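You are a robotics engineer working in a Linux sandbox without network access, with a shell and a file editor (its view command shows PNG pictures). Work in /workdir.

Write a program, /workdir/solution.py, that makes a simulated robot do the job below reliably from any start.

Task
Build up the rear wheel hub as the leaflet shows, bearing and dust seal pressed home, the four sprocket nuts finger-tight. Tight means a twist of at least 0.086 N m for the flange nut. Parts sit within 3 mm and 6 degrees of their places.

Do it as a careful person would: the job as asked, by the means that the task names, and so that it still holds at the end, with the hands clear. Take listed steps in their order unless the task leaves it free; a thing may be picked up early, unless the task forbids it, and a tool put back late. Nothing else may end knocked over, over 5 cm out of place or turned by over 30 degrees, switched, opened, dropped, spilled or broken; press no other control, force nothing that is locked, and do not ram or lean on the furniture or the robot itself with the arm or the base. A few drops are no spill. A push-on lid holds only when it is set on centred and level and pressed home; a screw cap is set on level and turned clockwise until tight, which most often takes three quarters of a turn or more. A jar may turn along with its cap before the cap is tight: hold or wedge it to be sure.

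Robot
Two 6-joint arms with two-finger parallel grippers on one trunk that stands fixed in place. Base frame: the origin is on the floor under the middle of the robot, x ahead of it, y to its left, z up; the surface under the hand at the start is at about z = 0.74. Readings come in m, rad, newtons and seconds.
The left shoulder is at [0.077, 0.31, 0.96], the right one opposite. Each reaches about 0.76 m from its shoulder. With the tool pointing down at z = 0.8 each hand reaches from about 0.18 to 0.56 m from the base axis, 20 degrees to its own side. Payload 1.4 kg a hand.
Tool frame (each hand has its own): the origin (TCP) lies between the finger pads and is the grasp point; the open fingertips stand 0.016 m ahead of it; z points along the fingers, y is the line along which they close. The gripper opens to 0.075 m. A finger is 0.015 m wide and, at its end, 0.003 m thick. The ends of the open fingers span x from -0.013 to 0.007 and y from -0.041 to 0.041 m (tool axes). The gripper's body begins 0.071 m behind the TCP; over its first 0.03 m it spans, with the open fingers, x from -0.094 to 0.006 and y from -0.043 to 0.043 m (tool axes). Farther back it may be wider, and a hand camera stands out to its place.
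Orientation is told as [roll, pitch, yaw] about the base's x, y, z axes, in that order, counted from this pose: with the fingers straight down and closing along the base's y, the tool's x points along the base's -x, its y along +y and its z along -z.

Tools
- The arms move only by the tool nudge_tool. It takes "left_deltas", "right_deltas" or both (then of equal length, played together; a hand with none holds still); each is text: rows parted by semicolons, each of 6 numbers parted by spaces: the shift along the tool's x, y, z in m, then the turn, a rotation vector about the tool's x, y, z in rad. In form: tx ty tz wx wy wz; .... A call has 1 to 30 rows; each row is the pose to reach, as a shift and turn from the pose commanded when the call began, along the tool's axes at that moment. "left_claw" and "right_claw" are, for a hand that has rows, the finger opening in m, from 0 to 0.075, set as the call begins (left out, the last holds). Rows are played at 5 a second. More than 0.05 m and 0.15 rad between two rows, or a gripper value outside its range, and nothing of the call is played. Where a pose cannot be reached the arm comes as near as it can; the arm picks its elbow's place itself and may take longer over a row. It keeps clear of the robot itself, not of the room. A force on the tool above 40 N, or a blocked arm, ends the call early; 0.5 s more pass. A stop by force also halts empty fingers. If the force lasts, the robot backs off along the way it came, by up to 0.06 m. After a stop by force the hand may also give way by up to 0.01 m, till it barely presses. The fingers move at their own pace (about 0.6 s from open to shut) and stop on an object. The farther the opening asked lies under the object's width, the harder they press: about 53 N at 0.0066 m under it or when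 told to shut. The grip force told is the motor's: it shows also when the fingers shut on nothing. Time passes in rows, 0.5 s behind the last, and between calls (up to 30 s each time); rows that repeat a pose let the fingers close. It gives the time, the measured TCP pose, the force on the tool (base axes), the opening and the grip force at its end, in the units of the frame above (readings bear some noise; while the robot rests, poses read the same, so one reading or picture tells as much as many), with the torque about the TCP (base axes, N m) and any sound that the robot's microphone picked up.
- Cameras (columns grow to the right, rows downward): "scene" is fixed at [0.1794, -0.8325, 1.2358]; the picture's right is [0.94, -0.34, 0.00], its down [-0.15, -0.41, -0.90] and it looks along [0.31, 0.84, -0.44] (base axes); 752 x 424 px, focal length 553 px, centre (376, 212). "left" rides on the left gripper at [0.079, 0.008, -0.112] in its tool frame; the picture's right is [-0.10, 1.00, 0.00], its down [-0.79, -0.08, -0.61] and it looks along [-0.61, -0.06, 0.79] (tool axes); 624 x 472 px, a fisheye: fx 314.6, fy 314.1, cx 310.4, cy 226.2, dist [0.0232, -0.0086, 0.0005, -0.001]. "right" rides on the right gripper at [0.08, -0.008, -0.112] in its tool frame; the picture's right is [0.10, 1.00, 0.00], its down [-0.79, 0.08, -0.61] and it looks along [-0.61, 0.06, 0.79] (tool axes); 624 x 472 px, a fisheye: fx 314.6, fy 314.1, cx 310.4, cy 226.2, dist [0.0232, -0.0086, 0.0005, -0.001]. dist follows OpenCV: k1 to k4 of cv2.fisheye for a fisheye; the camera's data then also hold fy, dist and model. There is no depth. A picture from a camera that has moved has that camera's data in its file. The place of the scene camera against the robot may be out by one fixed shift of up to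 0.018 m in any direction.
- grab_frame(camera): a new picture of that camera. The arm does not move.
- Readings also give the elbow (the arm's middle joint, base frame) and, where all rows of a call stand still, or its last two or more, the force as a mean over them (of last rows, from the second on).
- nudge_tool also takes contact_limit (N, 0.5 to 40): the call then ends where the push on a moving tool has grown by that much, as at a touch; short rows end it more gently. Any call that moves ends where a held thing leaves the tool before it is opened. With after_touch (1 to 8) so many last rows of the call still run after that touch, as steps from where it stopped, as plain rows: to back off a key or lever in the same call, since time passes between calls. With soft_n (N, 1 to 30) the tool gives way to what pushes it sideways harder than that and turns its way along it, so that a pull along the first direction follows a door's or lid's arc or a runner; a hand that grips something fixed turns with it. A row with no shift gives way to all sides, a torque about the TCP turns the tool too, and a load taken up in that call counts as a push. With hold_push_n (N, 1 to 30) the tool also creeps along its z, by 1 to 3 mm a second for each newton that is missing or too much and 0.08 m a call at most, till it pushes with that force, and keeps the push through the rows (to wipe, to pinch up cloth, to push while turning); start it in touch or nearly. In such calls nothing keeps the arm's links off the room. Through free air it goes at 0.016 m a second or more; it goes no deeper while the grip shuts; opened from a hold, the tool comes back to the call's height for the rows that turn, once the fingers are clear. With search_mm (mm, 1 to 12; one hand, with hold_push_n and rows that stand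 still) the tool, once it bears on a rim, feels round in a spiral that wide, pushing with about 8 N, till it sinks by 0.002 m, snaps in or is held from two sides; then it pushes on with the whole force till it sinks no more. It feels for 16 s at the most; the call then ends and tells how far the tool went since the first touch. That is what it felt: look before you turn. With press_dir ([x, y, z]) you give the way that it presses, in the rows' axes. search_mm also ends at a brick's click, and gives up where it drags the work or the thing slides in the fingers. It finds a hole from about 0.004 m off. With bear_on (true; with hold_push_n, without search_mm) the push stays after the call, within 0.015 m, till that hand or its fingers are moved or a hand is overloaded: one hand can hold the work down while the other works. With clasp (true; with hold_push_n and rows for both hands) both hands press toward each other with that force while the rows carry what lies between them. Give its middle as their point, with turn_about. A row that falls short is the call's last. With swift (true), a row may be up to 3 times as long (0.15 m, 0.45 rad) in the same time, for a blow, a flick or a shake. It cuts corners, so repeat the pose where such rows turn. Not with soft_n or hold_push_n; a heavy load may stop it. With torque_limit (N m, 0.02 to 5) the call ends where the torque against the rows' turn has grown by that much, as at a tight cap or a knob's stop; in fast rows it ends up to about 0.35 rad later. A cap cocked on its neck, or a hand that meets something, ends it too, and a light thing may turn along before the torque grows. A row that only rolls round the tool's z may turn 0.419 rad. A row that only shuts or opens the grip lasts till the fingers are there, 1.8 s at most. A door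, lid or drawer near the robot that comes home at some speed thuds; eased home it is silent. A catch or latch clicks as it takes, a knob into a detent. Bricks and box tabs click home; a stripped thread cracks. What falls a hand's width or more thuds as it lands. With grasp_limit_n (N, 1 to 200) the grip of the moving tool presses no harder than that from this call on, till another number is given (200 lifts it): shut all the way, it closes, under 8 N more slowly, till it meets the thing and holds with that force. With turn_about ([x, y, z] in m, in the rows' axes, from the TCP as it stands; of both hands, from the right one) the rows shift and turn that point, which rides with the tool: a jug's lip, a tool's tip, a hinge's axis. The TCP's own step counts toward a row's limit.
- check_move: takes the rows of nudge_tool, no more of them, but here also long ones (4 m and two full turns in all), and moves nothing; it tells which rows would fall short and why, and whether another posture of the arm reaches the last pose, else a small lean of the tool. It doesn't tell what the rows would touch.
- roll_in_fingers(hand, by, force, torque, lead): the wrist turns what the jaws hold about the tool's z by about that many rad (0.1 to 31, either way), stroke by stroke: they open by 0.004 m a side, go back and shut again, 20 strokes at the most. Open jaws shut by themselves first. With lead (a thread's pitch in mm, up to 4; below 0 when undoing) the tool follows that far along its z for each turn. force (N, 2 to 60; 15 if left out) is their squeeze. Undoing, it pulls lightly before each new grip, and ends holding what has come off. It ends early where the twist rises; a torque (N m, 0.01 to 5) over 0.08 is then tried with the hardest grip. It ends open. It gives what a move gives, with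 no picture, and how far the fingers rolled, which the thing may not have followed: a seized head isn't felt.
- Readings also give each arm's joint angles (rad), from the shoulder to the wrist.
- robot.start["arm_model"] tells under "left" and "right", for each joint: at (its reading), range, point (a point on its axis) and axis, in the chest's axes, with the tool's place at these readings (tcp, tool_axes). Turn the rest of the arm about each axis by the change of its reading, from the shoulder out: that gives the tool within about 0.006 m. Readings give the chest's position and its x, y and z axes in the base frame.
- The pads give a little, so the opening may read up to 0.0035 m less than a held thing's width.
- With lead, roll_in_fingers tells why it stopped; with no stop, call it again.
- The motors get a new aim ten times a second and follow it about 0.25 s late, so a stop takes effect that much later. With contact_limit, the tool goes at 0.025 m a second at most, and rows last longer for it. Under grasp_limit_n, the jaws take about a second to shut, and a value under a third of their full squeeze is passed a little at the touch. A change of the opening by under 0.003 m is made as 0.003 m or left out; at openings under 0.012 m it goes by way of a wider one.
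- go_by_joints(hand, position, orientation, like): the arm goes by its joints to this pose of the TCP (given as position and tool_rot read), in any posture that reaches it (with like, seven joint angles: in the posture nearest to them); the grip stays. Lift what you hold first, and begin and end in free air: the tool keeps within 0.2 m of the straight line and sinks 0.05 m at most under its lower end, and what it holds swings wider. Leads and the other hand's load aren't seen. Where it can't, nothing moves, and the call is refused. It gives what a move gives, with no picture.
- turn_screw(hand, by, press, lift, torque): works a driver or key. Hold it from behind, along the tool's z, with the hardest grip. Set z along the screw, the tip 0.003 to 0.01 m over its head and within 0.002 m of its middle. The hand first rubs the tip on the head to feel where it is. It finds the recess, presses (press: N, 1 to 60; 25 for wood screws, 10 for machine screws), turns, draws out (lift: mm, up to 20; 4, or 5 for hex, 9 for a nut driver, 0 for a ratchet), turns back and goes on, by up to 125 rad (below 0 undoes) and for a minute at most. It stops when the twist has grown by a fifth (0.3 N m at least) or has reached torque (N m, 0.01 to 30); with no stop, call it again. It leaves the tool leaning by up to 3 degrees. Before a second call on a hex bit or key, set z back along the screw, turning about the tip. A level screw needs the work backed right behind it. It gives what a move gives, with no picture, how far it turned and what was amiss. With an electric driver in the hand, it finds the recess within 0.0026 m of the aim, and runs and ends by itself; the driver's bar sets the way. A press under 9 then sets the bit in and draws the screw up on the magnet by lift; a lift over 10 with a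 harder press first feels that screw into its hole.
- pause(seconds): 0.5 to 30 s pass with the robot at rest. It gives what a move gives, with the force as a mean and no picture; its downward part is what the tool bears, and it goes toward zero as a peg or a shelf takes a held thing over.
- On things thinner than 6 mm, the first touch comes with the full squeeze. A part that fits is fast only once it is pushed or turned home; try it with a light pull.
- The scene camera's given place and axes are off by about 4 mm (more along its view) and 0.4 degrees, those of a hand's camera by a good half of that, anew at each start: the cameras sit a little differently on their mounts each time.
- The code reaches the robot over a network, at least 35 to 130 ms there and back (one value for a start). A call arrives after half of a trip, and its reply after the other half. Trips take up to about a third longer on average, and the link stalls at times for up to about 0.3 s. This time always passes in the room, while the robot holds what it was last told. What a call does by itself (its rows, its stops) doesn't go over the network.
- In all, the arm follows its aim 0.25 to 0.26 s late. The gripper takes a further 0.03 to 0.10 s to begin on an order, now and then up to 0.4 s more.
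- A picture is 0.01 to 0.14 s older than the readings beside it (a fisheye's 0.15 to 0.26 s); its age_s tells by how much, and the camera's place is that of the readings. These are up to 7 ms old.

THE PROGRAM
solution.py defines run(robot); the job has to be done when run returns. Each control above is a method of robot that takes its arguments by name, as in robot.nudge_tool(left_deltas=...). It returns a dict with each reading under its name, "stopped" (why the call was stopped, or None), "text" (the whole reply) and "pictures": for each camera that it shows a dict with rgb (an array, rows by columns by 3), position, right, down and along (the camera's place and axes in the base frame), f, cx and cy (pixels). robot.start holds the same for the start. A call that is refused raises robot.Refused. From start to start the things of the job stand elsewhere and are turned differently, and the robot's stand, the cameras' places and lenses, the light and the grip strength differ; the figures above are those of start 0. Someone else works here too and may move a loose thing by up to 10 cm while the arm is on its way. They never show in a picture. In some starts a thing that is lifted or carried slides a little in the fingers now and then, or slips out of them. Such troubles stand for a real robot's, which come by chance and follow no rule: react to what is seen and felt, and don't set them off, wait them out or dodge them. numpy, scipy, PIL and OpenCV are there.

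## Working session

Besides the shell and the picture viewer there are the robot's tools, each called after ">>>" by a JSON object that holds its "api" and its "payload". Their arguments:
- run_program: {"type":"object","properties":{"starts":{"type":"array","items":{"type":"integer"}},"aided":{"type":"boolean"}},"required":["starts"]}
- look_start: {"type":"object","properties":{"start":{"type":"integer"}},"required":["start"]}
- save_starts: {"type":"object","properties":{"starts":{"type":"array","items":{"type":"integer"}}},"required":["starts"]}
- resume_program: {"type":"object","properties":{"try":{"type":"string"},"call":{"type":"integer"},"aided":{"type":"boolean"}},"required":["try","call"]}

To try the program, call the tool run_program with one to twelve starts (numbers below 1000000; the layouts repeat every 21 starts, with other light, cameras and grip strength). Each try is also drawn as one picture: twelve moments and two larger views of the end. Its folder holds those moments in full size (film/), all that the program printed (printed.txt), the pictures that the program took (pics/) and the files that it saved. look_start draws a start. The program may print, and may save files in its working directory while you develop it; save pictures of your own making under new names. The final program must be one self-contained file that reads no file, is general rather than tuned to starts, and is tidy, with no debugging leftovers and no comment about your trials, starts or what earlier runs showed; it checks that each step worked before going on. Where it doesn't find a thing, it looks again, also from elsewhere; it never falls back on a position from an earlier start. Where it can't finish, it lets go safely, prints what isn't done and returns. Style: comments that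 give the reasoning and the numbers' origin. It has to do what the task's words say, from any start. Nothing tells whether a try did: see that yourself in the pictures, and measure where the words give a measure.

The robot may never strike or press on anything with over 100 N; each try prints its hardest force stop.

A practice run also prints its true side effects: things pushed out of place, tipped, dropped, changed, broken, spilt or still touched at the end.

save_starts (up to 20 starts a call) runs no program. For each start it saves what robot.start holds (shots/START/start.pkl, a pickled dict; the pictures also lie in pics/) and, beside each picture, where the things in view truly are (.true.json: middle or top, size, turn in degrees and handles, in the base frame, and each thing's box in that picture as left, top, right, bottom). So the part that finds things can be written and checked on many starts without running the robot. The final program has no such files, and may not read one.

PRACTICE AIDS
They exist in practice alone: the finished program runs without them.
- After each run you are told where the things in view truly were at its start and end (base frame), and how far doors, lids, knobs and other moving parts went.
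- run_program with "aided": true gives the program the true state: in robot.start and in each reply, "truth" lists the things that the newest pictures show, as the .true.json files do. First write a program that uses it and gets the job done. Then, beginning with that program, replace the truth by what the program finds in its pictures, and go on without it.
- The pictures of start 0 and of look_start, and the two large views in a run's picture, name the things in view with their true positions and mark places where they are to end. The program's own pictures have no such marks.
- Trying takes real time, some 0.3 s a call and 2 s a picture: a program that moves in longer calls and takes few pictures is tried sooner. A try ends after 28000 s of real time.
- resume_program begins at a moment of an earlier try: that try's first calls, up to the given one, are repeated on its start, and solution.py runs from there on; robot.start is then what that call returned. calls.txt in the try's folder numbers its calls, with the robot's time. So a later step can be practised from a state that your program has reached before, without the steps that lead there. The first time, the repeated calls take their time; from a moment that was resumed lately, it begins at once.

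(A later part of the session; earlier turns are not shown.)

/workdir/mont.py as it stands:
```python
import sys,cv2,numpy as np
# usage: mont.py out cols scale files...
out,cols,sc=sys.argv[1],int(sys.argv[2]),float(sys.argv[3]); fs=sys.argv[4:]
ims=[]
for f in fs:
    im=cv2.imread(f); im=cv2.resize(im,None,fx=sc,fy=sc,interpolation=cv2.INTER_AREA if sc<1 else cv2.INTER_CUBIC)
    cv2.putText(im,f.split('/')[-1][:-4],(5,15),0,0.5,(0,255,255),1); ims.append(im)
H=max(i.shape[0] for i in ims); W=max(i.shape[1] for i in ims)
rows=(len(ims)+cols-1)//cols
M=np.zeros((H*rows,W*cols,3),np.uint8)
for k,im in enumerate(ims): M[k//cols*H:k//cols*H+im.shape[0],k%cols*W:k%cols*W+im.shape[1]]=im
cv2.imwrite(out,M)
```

>>> {"api": "resume_program", "payload": {"try": "014_start19", "call": 271, "aided": true}}

```text
start 19: the program crashed; ended at 428 s after 104 calls; force stops 0; side effects: none; picture: runs/016_start19/film.png
truly, at the start (base frame, m): rear wheel hub middle [0.407, -0.015, 0.771], turned 0.0 degrees; black distance tube middle [0.483, 0.241, 0.757], turned -138.0 degrees; rubber damper middle [0.397, 0.28, 0.751], turned -27.0 degrees; rubber damper middle [0.742, 0.263, 0.751], turned 23.0 degrees; rubber damper middle [0.539, 0.121, 0.751], turned 96.0 degrees; rubber damper middle [0.543, -0.009, 0.751], turned 16.0 degrees; sprocket carrier middle [0.417, -0.23, 0.761], turned -71.0 degrees; chain sprocket middle [0.603, -0.225, 0.752], turned -70.0 degrees; silver axle collar middle [0.608, 0.148, 0.751], turned 170.0 degrees; wheel bearing middle [0.433, 0.13, 0.746], turned 49.0 degrees; green dust seal middle [0.652, -0.017, 0.744], turned -64.0 degrees; flange nut middle [0.408, -0.356, 0.746], turned 152.0 degrees; flange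 nut middle [0.471, -0.443, 0.746], turned 110.0 degrees; flange nut middle [0.591, -0.387, 0.746], turned 75.0 degrees; flange nut middle [0.405, -0.43, 0.746], turned 59.0 degrees
truly, at the end (base frame, m): rear wheel hub middle [0.407, -0.015, 0.771], turned 0.0 degrees; rubber damper middle [0.381, 0.012, 0.789], turned 135.0 degrees; rubber damper middle [0.742, 0.263, 0.751], turned 23.0 degrees; rubber damper middle [0.434, -0.042, 0.789], turned -46.0 degrees; rubber damper middle [0.434, 0.012, 0.804], turned 46.0 degrees; sprocket carrier middle [0.417, -0.23, 0.761], turned -71.0 degrees; chain sprocket middle [0.603, -0.225, 0.752], turned -70.0 degrees; silver axle collar middle [0.608, 0.148, 0.751], turned 170.0 degrees; wheel bearing middle [0.407, -0.015, 0.796], turned 31.0 degrees; green dust seal middle [0.652, -0.017, 0.744], turned -64.0 degrees; flange nut middle [0.408, -0.356, 0.746], turned 152.0 degrees; flange nut middle [0.471, -0.443, 0.746], turned 110.0 degrees; flange nut middle [0.591, -0.387, 0.746], turned 75.0 degrees; flange nut middle [0.405, -0.43, 0.746], turned 59.0 degrees; rear hub leaflet middle [0.795, -0.016, 0.873], turned -91.0 degrees
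7 -0.2 -1.4] dz 0.7 m 0.62
  err [-1.1  3.3 -4.7  2.   1.2  0.4] m 0.71 0.74
  err [ 0.6 -0.1  1.3 -0.2  0.1  0.2] m 0.71 0.73
  err [-0.1 -0.4  1.7 -0.4 -0.2 -0.4] m 0.70 0.74
  err [-0.7  0.5 -1.7  0.4 -0.  -0. ] m 0.71 0.74
al #334 rel [-0.3  0.6 66.2] tilt [-0.1 -0.6] yaw 44.6 slip [-0.2  0.   0.  -0.8 -0.5 -1.1] dz 0.7 m 0.69 0.74 F [1.0, -0.7, 0.1] w 0.0285
  err [ 0.3 -0.6 -0.2 -0.6  0.1  0.4] m 0.69 0.74
down #336 rel [ 1.1  0.4 54.2] tilt [-0.3 -1. ] yaw 45.6 slip [ 0.  -0.   0.   0.7 -0.1  0.8] dz 0.3 m 0.74 0.74 F [0.1, 0.1, 0.1] w 0.0285
down #338 rel [ 1.2  0.4 53.6] tilt [-0.3 -1. ] yaw 45.4 slip [-0.1 -0.   0.   0.6 -0.   0.6] dz 0.5 m 0.73 0.72 F [-0.3, -1.0, 2.4] w 0.0285
[([0.407, -0.015, 0.771], 0.0, 0), ([0.381, 0.012, 0.789], 135.0, 0), ([0.434, 0.012, 0.804], 46.0, 9), ([0.407, -0.015, 0.796], 31.0, 0)]
damper plan [0.037 0.016 0.015] yaw -1.16 lean 0.2 k 1
  see [538.1  77.1 739.3] m 0.79 err [  5.1   2.9 -18.1  -0.1   0.1  -1.9]
  see [538.2  76.9 740.1] m 0.76 err [-0.6  0.5 -0.2 -0.1  0.4  0.5]
  held w 0.0285 54.7 moved [ 1.   0.1  0.   0.2 -1.2  0.9] dz -0.6 m 0.78
  err [-0.9 -0.9  0.3 -0.1  0.4  1.1] m 0.64 0.63
  err [ 1.7  0.9  0.7 -0.6 -2.3  1.3] m 0.66 0.64
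  err [-2.  -0.9 -1.1 -0.2  0.5 -0.4] m 0.71 0.64
  err [-0.  -0.8 -0.9 -0.4  1.1 -0.5] m 0.65 0.64
al #365 rel [-0.1 -0.6 64.9] tilt [-0.2  0.3] yaw -45.0 slip [ 0.1  0.5  0.   0.5  0.3 -0.9] dz 0.6 m 0.64 0.63 F [-8.0, 6.9, -2.2] w 0.0285
  err [ 0.1  0.6  1.1  0.3  0.2 -0. ] m 0.64 0.63
down #367 rel [ 0.  -0.5 55. ] tilt [0.3 1.2] yaw -45.9 slip [ 0.5  0.3  0.  -0.7  0.5 -1.3] dz 0.3 m 0.69 0.65 F [0.6, -1.8, 0.2] w 0.0285
down #369 rel [ 0.6 -1.5 52.7] tilt [-0.2  1.4] yaw -45.8 slip [ 0.9 -0.   0.  -0.9  0.1 -1.1] dz -1.0 m 0.72 0.63 F [0.5, -1.8, 1.7] w 0.0285
[([0.407, -0.015, 0.771], 0.0, 0), ([0.407, -0.015, 0.772], -176.0, 0), ([0.381, 0.012, 0.789], 135.0, 0), ([0.434, -0.042, 0.789], -46.0, 0), ([0.434, 0.012, 0.804], 46.0, 9), ([0.407, -0.015, 0.796], 31.0, 0)]
Traceback (most recent call last):
  File "solution.py", line 774, in run
    grip,trim,k,pl=fetch(R,arm,D,'damper',P,DAMPER,DG,.031,[hub@p@shift(z=.05) for p in places],roundp=False); place=places[k]; free.pop(k)
    ^^^^^^^^^^^^^^
TypeError: cannot unpack non-iterable NoneType object
```

```bash
cd /workdir/runs/016_start19; cat printed.txt | cut -c1-210 | head -48; python ../../mont.py ../../v/m.png 4 .75 $(ls -t held*.png down*.png | tac | sed -n '1p;3,4p;6,7p;9p;11p;13p')
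```

```text
damper plan [0.037 0.016 0.015] yaw 1.98 lean 0.0 k 1
  see [346.  294.5 745.7] m 0.23 err [ -9.5   9.8 -18.6  -0.4   0.    1.4]
damper plan [0.037 0.016 0.015] yaw 1.98 lean 0.0 k 1
  see [452.7 270.1 739.6] m 0.78 err [  5.3   2.6 -20.6  -0.4   0.2  -1.6]
  see [452.  269.9 740.5] m 0.82 err [-0.3  0.4  1.   0.1  0.4  0.3]
  held w 0.0285 53.8 moved [ 0.7 -0.4  0.   1.  -0.6  0.7] dz -1.8 m 0.67
  err [ 2.2  4.7 -4.2  0.4  0.1  1.7] m 0.58 0.73
  err [-0.4 -2.1  0.5 -1.5 -0.2 -0. ] m 0.67 0.71
  err [ 0.4 -1.7  0.9 -1.7 -1.  -0.1] m 0.56 0.71
  err [0.9 0.9 0.7 1.2 0.9 0.9] m 0.46 0.69
al #301 rel [ 0.8  0.1 65.9] tilt [-0.2  1.1] yaw 135.7 slip [-1.  -0.6  0.   0.2  0.3 -1.6] dz -0.4 m 0.63 0.70 F [-2.7, 3.8, -0.5] w 0.0285
  err [-0.8 -0.   0.1  1.1  0.2 -0.7] m 0.63 0.70
down #303 rel [ 0.9  0.5 59.2] tilt [-0.   0.2] yaw 135.7 slip [ 0.1  0.6  0.   1.   0.3 -0.1] dz 0.1 m 0.58 0.68 F [-0.3, -0.5, 2.9] w 0.0285
down #305 rel [ 0.8 -0.  58.6] tilt [-0.6  0.5] yaw 135.3 slip [ 0.4 -0.3  0.   0.6 -0.4 -0.5] dz 1.2 m 0.63 0.69 F [0.6, -1.1, 3.8] w 0.0285
[([0.407, -0.015, 0.771], 0.0, 0), ([0.407, -0.015, 0.772], -176.0, 0), ([0.381, 0.012, 0.789], 135.0, 0), ([0.407, -0.015, 0.796], 31.0, 0)]
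damper plan [0.037 0.016 0.015] yaw -1.16 lean 0.4 k 0
  see [500.1 -30.4 739.5] m 0.77 err [  2.   -2.2 -19.7  -0.1   0.2  -1.8]
  see [500.1 -30.5 740. ] m 0.73 err [-1.2  0.2  1.1 -0.2  0.1  0.2]
  see [500.3 -30.2 740.1] m 0.73 err [ 0.2  0.4 -0.4  0.2  0.   0.3]
  held w 0.0285 54.5 moved [-0.5  0.1  0.  -1.7 -0.2 -1.4] dz 0.7 m 0.62
  err [-1.1  3.3 -4.7  2.   1.2  0.4] m 0.71 0.74
  err [ 0.6 -0.1  1.3 -0.2  0.1  0.2] m 0.71 0.73
  err [-0.1 -0.4  1.7 -0.4 -0.2 -0.4] m 0.70 0.74
  err [-0.7  0.5 -1.7  0.4 -0.  -0. ] m 0.71 0.74
al #334 rel [-0.3  0.6 66.2] tilt [-0.1 -0.6] yaw 44.6 slip [-0.2  0.   0.  -0.8 -0.5 -1.1] dz 0.7 m 0.69 0.74 F [1.0, -0.7, 0.1] w 0.0285
  err [ 0.3 -0.6 -0.2 -0.6  0.1  0.4] m 0.69 0.74
down #336 rel [ 1.1  0.4 54.2] tilt [-0.3 -1. ] yaw 45.6 slip [ 0.  -0.   0.   0.7 -0.1  0.8] dz 0.3 m 0.74 0.74 F [0.1, 0.1, 0.1] w 0.0285
down #338 rel [ 1.2  0.4 53.6] tilt [-0.3 -1. ] yaw 45.4 slip [-0.1 -0.   0.   0.6 -0.   0.6] dz 0.5 m 0.73 0.72 F [-0.3, -1.0, 2.4] w 0.0285
[([0.407, -0.015, 0.771], 0.0, 0), ([0.381, 0.012, 0.789], 135.0, 0), ([0.434, 0.012, 0.804], 46.0, 9), ([0.407, -0.015, 0.796], 31.0, 0)]
damper plan [0.037 0.016 0.015] yaw -1.16 lean 0.2 k 1
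  see [538.1  77.1 739.3] m 0.79 err [  5.1   2.9 -18.1  -0.1   0.1  -1.9]
  see [538.2  76.9 740.1] m 0.76 err [-0.6  0.5 -0.2 -0.1  0.4  0.5]
  held w 0.0285 54.7 moved [ 1.   0.1  0.   0.2 -1.2  0.9] dz -0.6 m 0.78
  err [-0.9 -0.9  0.3 -0.1  0.4  1.1] m 0.64 0.63
  err [ 1.7  0.9  0.7 -0.6 -2.3  1.3] m 0.66 0.64
  err [-2.  -0.9 -1.1 -0.2  0.5 -0.4] m 0.71 0.64
  err [-0.  -0.8 -0.9 -0.4  1.1 -0.5] m 0.65 0.64
al #365 rel [-0.1 -0.6 64.9] tilt [-0.2  0.3] yaw -45.0 slip [ 0.1  0.5  0.   0.5  0.3 -0.9] dz 0.6 m 0.64 0.63 F [-8.0, 6.9, -2.2] w 0.0285
  err [ 0.1  0.6  1.1  0.3  0.2 -0. ] m 0.64 0.63
down #367 rel [ 0.  -0.5 55. ] tilt [0.3 1.2] yaw -45.9 slip [ 0.5  0.3  0.  -0.7  0.5 -1.3] dz 0.3 m 0.69 0.65 F [0.6, -1.8, 0.2] w 0.0285
down #369 rel [ 0.6 -1.5 52.7] tilt [-0.2  1.4] yaw -45.8 slip [ 0.9 -0.   0.  -0.9  0.1 -1.1] dz -1.0 m 0.72 0.63 F [0.5, -1.8, 1.7] w 0.0285
[([0.407, -0.015, 0.771], 0.0, 0), ([0.407, -0.015, 0.772], -176.0, 0), ([0.381, 0.012, 0.789], 135.0, 0), ([0.434, -0.042, 0.789], -46.0, 0), ([0.434, 0.012, 0.804], 46.0, 9), ([0.407, -0.015, 0.796], 31.0, 0)
Traceback (most recent call last):
  File "solution.py", line 774, in run
```

View /workdir/v/m.png

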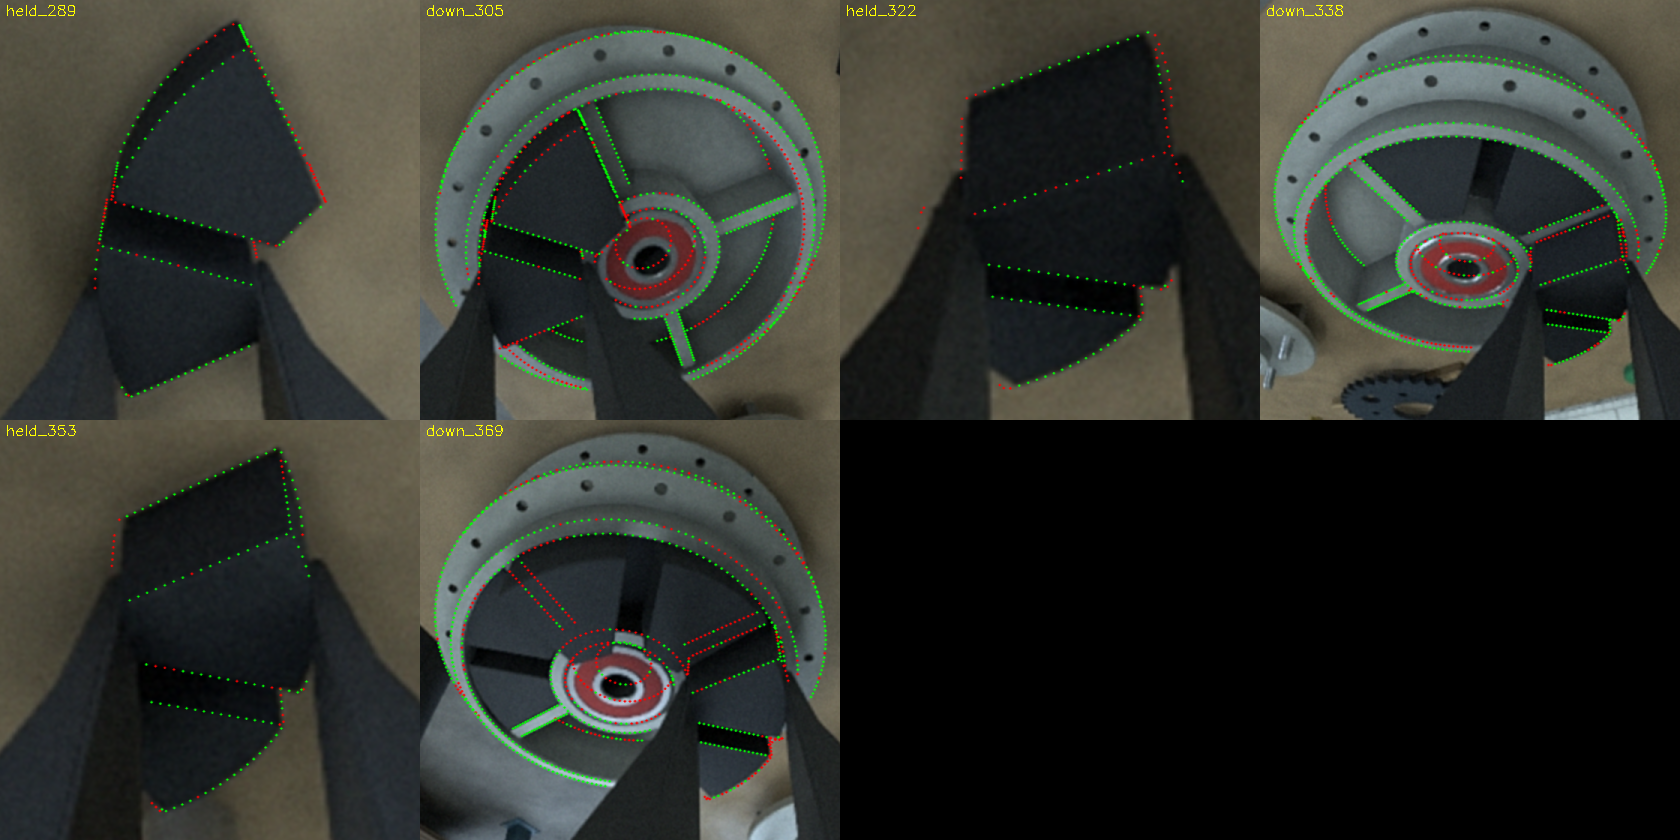

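```bash
cd /workdir; wc -l src/* dev/*.py
```

```text
   82 src/a_geometry.py
  151 src/b_shapes.py
  142 src/c_view.py
  193 src/d_arm.py
   78 dev/base.py
  129 dev/cal.py
   22 dev/cal_arm.py
   17 dev/cal_arm2.py
   29 dev/cal_arm3.py
   21 dev/cal_car.py
   36 dev/cal_dam.py
   39 dev/cal_fing.py
   14 dev/cal_hub.py
   45 dev/dims.py
   35 dev/e2.py
   39 dev/e3.py
   19 dev/e4.py
    9 dev/e5.py
   12 dev/off.py
   16 dev/plotlay.py
   20 dev/x1.py
   19 dev/x2.py
   25 dev/x3.py
   12 dev/x4.py
   29 dev/x5.py
   15 dev/x6.py
   60 dev/xlib.py
  136 dev/xman.py
 1444 total
```

```bash
cd /workdir; cat src/a_geometry.py src/b_shapes.py
```

```text
"""Builds up the rear wheel hub as its leaflet shows."""
import itertools

import cv2
import numpy as np
from scipy.spatial.transform import Rotation

MM = 1e-3
DEG = np.pi / 180
TABLE = 0.74                     # height of the bench; the arms are calibrated against it
UP = np.array([0.0, 0.0, 1.0])
DOWNWARD = np.diag([-1.0, 1.0, -1.0])    # the tool's axes at roll = pitch = yaw = 0


# ---------------------------------------------------------------- poses (4 x 4 matrices)

def rigid(rotation, position=(0, 0, 0)):
    pose = np.eye(4)
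    pose[:3, :3], pose[:3, 3] = rotation, position
    return pose


def shift(x=0.0, y=0.0, z=0.0):
    return rigid(np.eye(3), (x, y, z))


def turn(x=0.0, y=0.0, z=0.0):
    return rigid(Rotation.from_rotvec([x, y, z]).as_matrix())


def upright(position, yaw=0.0):
    return shift(*position) @ turn(z=yaw)


def tool_pose(position, yaw, lean=0.0):
    """The fingers point down, swung forward by `lean` toward the heading `yaw`."""
    return upright(position, yaw) @ turn(y=-lean) @ rigid(DOWNWARD)


def inverse(pose):
    return np.linalg.inv(pose)


def apply(pose, points):
    return np.asarray(points) @ pose[:3, :3].T + pose[:3, 3]


def moved(pose, step):
    """The pose shifted by step[:3] and turned about its own origin by step[3:], in outer axes."""
    return rigid(turn(*step[3:])[:3, :3] @ pose[:3, :3], pose[:3, 3] + step[:3])


def offset(start, end):
    """The step with which `moved` takes start to end; also for stacks of poses."""
    rotation = end[..., :3, :3] @ np.swapaxes(start[..., :3, :3], -1, -2)
    return np.concatenate([end[..., :3, 3] - start[..., :3, 3], Rotation.from_matrix(rotation).as_rotvec()], -1)


def heading(vector):
    return np.arctan2(vector[1], vector[0])


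def yaw_of(pose):
    return heading(pose[:3, 0])


def tilt_of(pose):
    return np.arccos(np.clip(pose[2, 2], -1, 1))


def wrapped(angle, period=2 * np.pi):
    return (angle + period / 2) % period - period / 2


def length(vector):
    return np.linalg.norm(vector, axis=-1)


def spread(across, up, tilt, yaw):
    """Standard deviations of a pose, from millimetres and degrees."""
    return np.array([across * MM, across * MM, up * MM, tilt * DEG, tilt * DEG, yaw * DEG])


# ---------------------------------------------------------------- shapes
# Dimensions are in millimetres, measured on the parts; z counts from a part's foot.

def arc(radius, z, start=0.0, end=2 * np.pi, at=(0, 0)):
    """Points about 2 mm apart on a level arc, each with the step to the next one."""
    count = max(int(abs(end - start) * max(radius / 2, 3.5)), 2)
    angle = start + (end - start) * (np.arange(count) + 0.5) / count
    cos, sin, pace = np.cos(angle), np.sin(angle), radius * (end - start) / count
    return np.c_[at[0] + radius * cos, at[1] + radius * sin, np.full(count, z), -sin * pace, cos * pace, 0 * cos]


def line(start, end):
    start, run = np.array(start, float), np.subtract(end, start)
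    count = max(int(length(run) / 1.5), 2)
    return np.c_[start + run * (np.arange(count)[:, None] + 0.5) / count, np.tile(run / count, (count, 1))]


def mirrored(*edges):
    edges = np.vstack(edges)
    return np.vstack([edges, edges * [1, -1, 1, 1, -1, 1]])


def repeated(times, *edges):
    edges = np.vstack(edges).reshape(-1, 3)
    return np.vstack([apply(turn(z=2 * np.pi * k / times), edges).reshape(-1, 6) for k in range(times)])


def within(value, low, high):
    # The margin keeps an edge from being hidden by the faces that meet in it.
    return (value > low + 0.25) & (value < high - 0.25)


def rings(x, y, z, *sections):
    """Whether points lie in any of the rings (inner radius, outer radius, bottom, top)."""
    radius = np.hypot(x, y)
    return np.any([within(radius, a, b) & within(z, c, d) for a, b, c, d in sections], axis=0)


def folded(x, y):
    """Maps a shape with the symmetry of a square onto its first eighth."""
    return np.maximum(abs(x), abs(y)), np.minimum(abs(x), abs(y))


class Shape:
    """Sharp edges, upright cylinders (x, y, radius, bottom, top) and a test for `inside`."""

    def __init__(self, edges, solid, barrels=()):
        self.edges, self.solid, self.barrels = np.vstack(edges) * MM, solid, barrels
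        self.radius = length(self.edges[:, :2]).max()
        self.height = self.edges[:, 2].max()

    def contains(self, points):
        return self.solid(*np.moveaxis(points / MM, -1, 0))

    def outline(self, eye):
        """The sharp edges and, as seen from `eye`, the flanks of the cylinders."""
        edges = [self.edges]
        for x, y, radius, low, high in self.barrels:
            toward = eye[:2] / MM - (x, y)
            half = np.arccos(min(radius / length(toward), 1))
            for angle in heading(toward) + np.array([-half, half]):
                foot = x + radius * np.cos(angle), y + radius * np.sin(angle)
                edges.append(line((*foot, low), (*foot, high)) * MM)
        return np.vstack(edges)


def fingers(opening):
    """Both fingers in the tool's frame: wedges with a straight front and a slanting back."""
    half = opening / MM / 2
    corners = [(6, half + 2.9, 16), (6, half + 7.64, -10.7), (6, half + 15.2, -29)]
    edges = mirrored(line(*corners[:2]), line(*corners[1:]), line((-6.45, half, 16), (-37.3, half + 1.33, -19)),
                     line((4, half, 16), (-5.5, half, 16)), line((6, half + 0.5, 16), (6, half + 2, 16)))
    return Shape([edges], lambda x, y, z: np.zeros(x.shape, bool))


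def hand(opening):
    """The fingers and the rail above them, a little oversize, as something that hides other things."""
    def solid(x, y, z):
        rise, out = 16 - z, abs(y) - opening / MM / 2
        thick = np.maximum(3.9 + 0.18 * rise, -2.4 + 0.42 * rise)
        finger = (rise > -0.7) & (x < 6.8) & (x > -7.5 - 0.95 * rise) & (out > -0.7) & (out < thick)
        return finger | ((rise > 56) & (x < 7) & (x > -100) & (out < 25))
    return Shape([line((0, 0, -60), (0, 0, 16))], solid)


def hub_solid(x, y, z):
    rib = (folded(x, y)[1] < 2.35) & rings(x, y, z, (19, 60, 0, 59.1))
    return rib | rings(x, y, z, (56.3, 60.5, 0, 62), (10, 60, 0, 37.8), (57, 72, 46.5, 50.3), (57, 72, 4, 8),
                       (18.9, 24, 0, 61.5), (10, 24, 0, 49.7))


HUB = Shape([arc(72, 50.3), arc(72, 46.5), arc(60.5, 62), arc(56.3, 62), arc(56.3, 37.8),
             arc(24, 61.5), arc(18.9, 61.5), arc(18.9, 49.7), arc(10, 49.7),
             repeated(4, mirrored(line((27, 2.6, 59.1), (54, 2.6, 59.1))))], hub_solid)

STUD = 45 / np.sqrt(2)
STUDS = [(STUD, STUD), (-STUD, STUD), (-STUD, -STUD), (STUD, -STUD)]


def carrier_solid(x, y, z):
    stud = rings(abs(x) - STUD, abs(y) - STUD, z, (-1, 4, 19, 40))
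    return stud | rings(x, y, z, (5.9, 58, 18, 23.8), (20.1, 25.8, 19, 36.6), (5.9, 25, 19, 29.1))


CARRIER = Shape([arc(57.9, 23.8), arc(57.9, 18), arc(25.8, 36.6), arc(20.1, 36.6), arc(20.1, 29.1), arc(5.9, 29.1),
                 repeated(4, arc(2.9, 41, at=STUDS[0]))], carrier_solid, [(*at, 3.95, 24.5, 39.5) for at in STUDS])


def sprocket_solid(x, y, z):
    x, y = folded(x, y)
    return rings(x, y, z, (26.4, 71, 0, 6)) & (np.hypot(x - 50, y) > 9.1) & (np.hypot(x - STUD, y - STUD) > 4.6)


SPROCKET = Shape([edge for z in (0, 6) for edge in (
    arc(26.4, z), repeated(4, arc(4.4, z, at=STUDS[0]), arc(8.9, z, at=(50, 0))))], sprocket_solid)


def damper_shape():
    """Two lobes on a thin bridge, about the axis of the hub that they fit; x runs through the slot."""
    inner, outer, slot, end, top = 24.5, 55.5, 4.5, 3.0, 22
    span = {r: (np.arcsin(slot / r), np.pi / 4 - np.arcsin(end / r)) for r in (inner, outer)}
    corner = lambda r, k, z: (r * np.cos(span[r][k]), r * np.sin(span[r][k]), z)
    edges = [line(corner(inner, 0, top), corner(outer, 0, top))]
    for z in (0, top):
        edges += [arc(inner, z, *span[inner]), arc(outer, z, *span[outer]), line(corner(inner, 1, z), corner(outer, 1, z))]
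    edges += [line(corner(r, k, 3), corner(r, k, top)) for r in span for k in (0, 1)]

    def solid(x, y, z):
        return rings(x, y, z, (inner, outer, 0, top)) & ((x - abs(y)) / np.sqrt(2) > end + 0.3) & ((abs(y) > slot + 0.3) | (z < 2))
    return Shape([mirrored(*edges)], solid)


def bush(inner, outer, top, *marks):
    """A plain ring; `marks` are the radii of further circles on its top."""
    return Shape([arc(r, z) for r in (inner, outer) for z in (0, top)] + [arc(r, top) for r in marks],
                 lambda x, y, z: rings(x, y, z, (inner, outer, 0, top)), [(0, 0, outer, 0, top)])


def nut_solid(x, y, z):
    flat = np.hypot(x, y) * np.cos(wrapped(np.arctan2(y, x), np.pi / 3))
    return ((flat < 6.25) & rings(x, y, z, (4.1, 9, 0, 12))) | rings(x, y, z, (4.1, 8.6, 0, 1.2))


DAMPER = damper_shape()
TUBE = bush(5.85, 9.45, 33.6)
BEARING = bush(5.85, 18.3, 12, 8.95, 15.25)
SEAL = bush(11.85, 19.7, 6.5)
COLLAR = bush(5.95, 11.2, 22)
NUT = Shape([arc(4.1, 12), arc(8.6, 0.5), repeated(6, line((6.5, -3, 12), (6.5, 3, 12)), line((6.5, 3.75, 3), (6.5, 3.75, 11)))], nut_solid)
```

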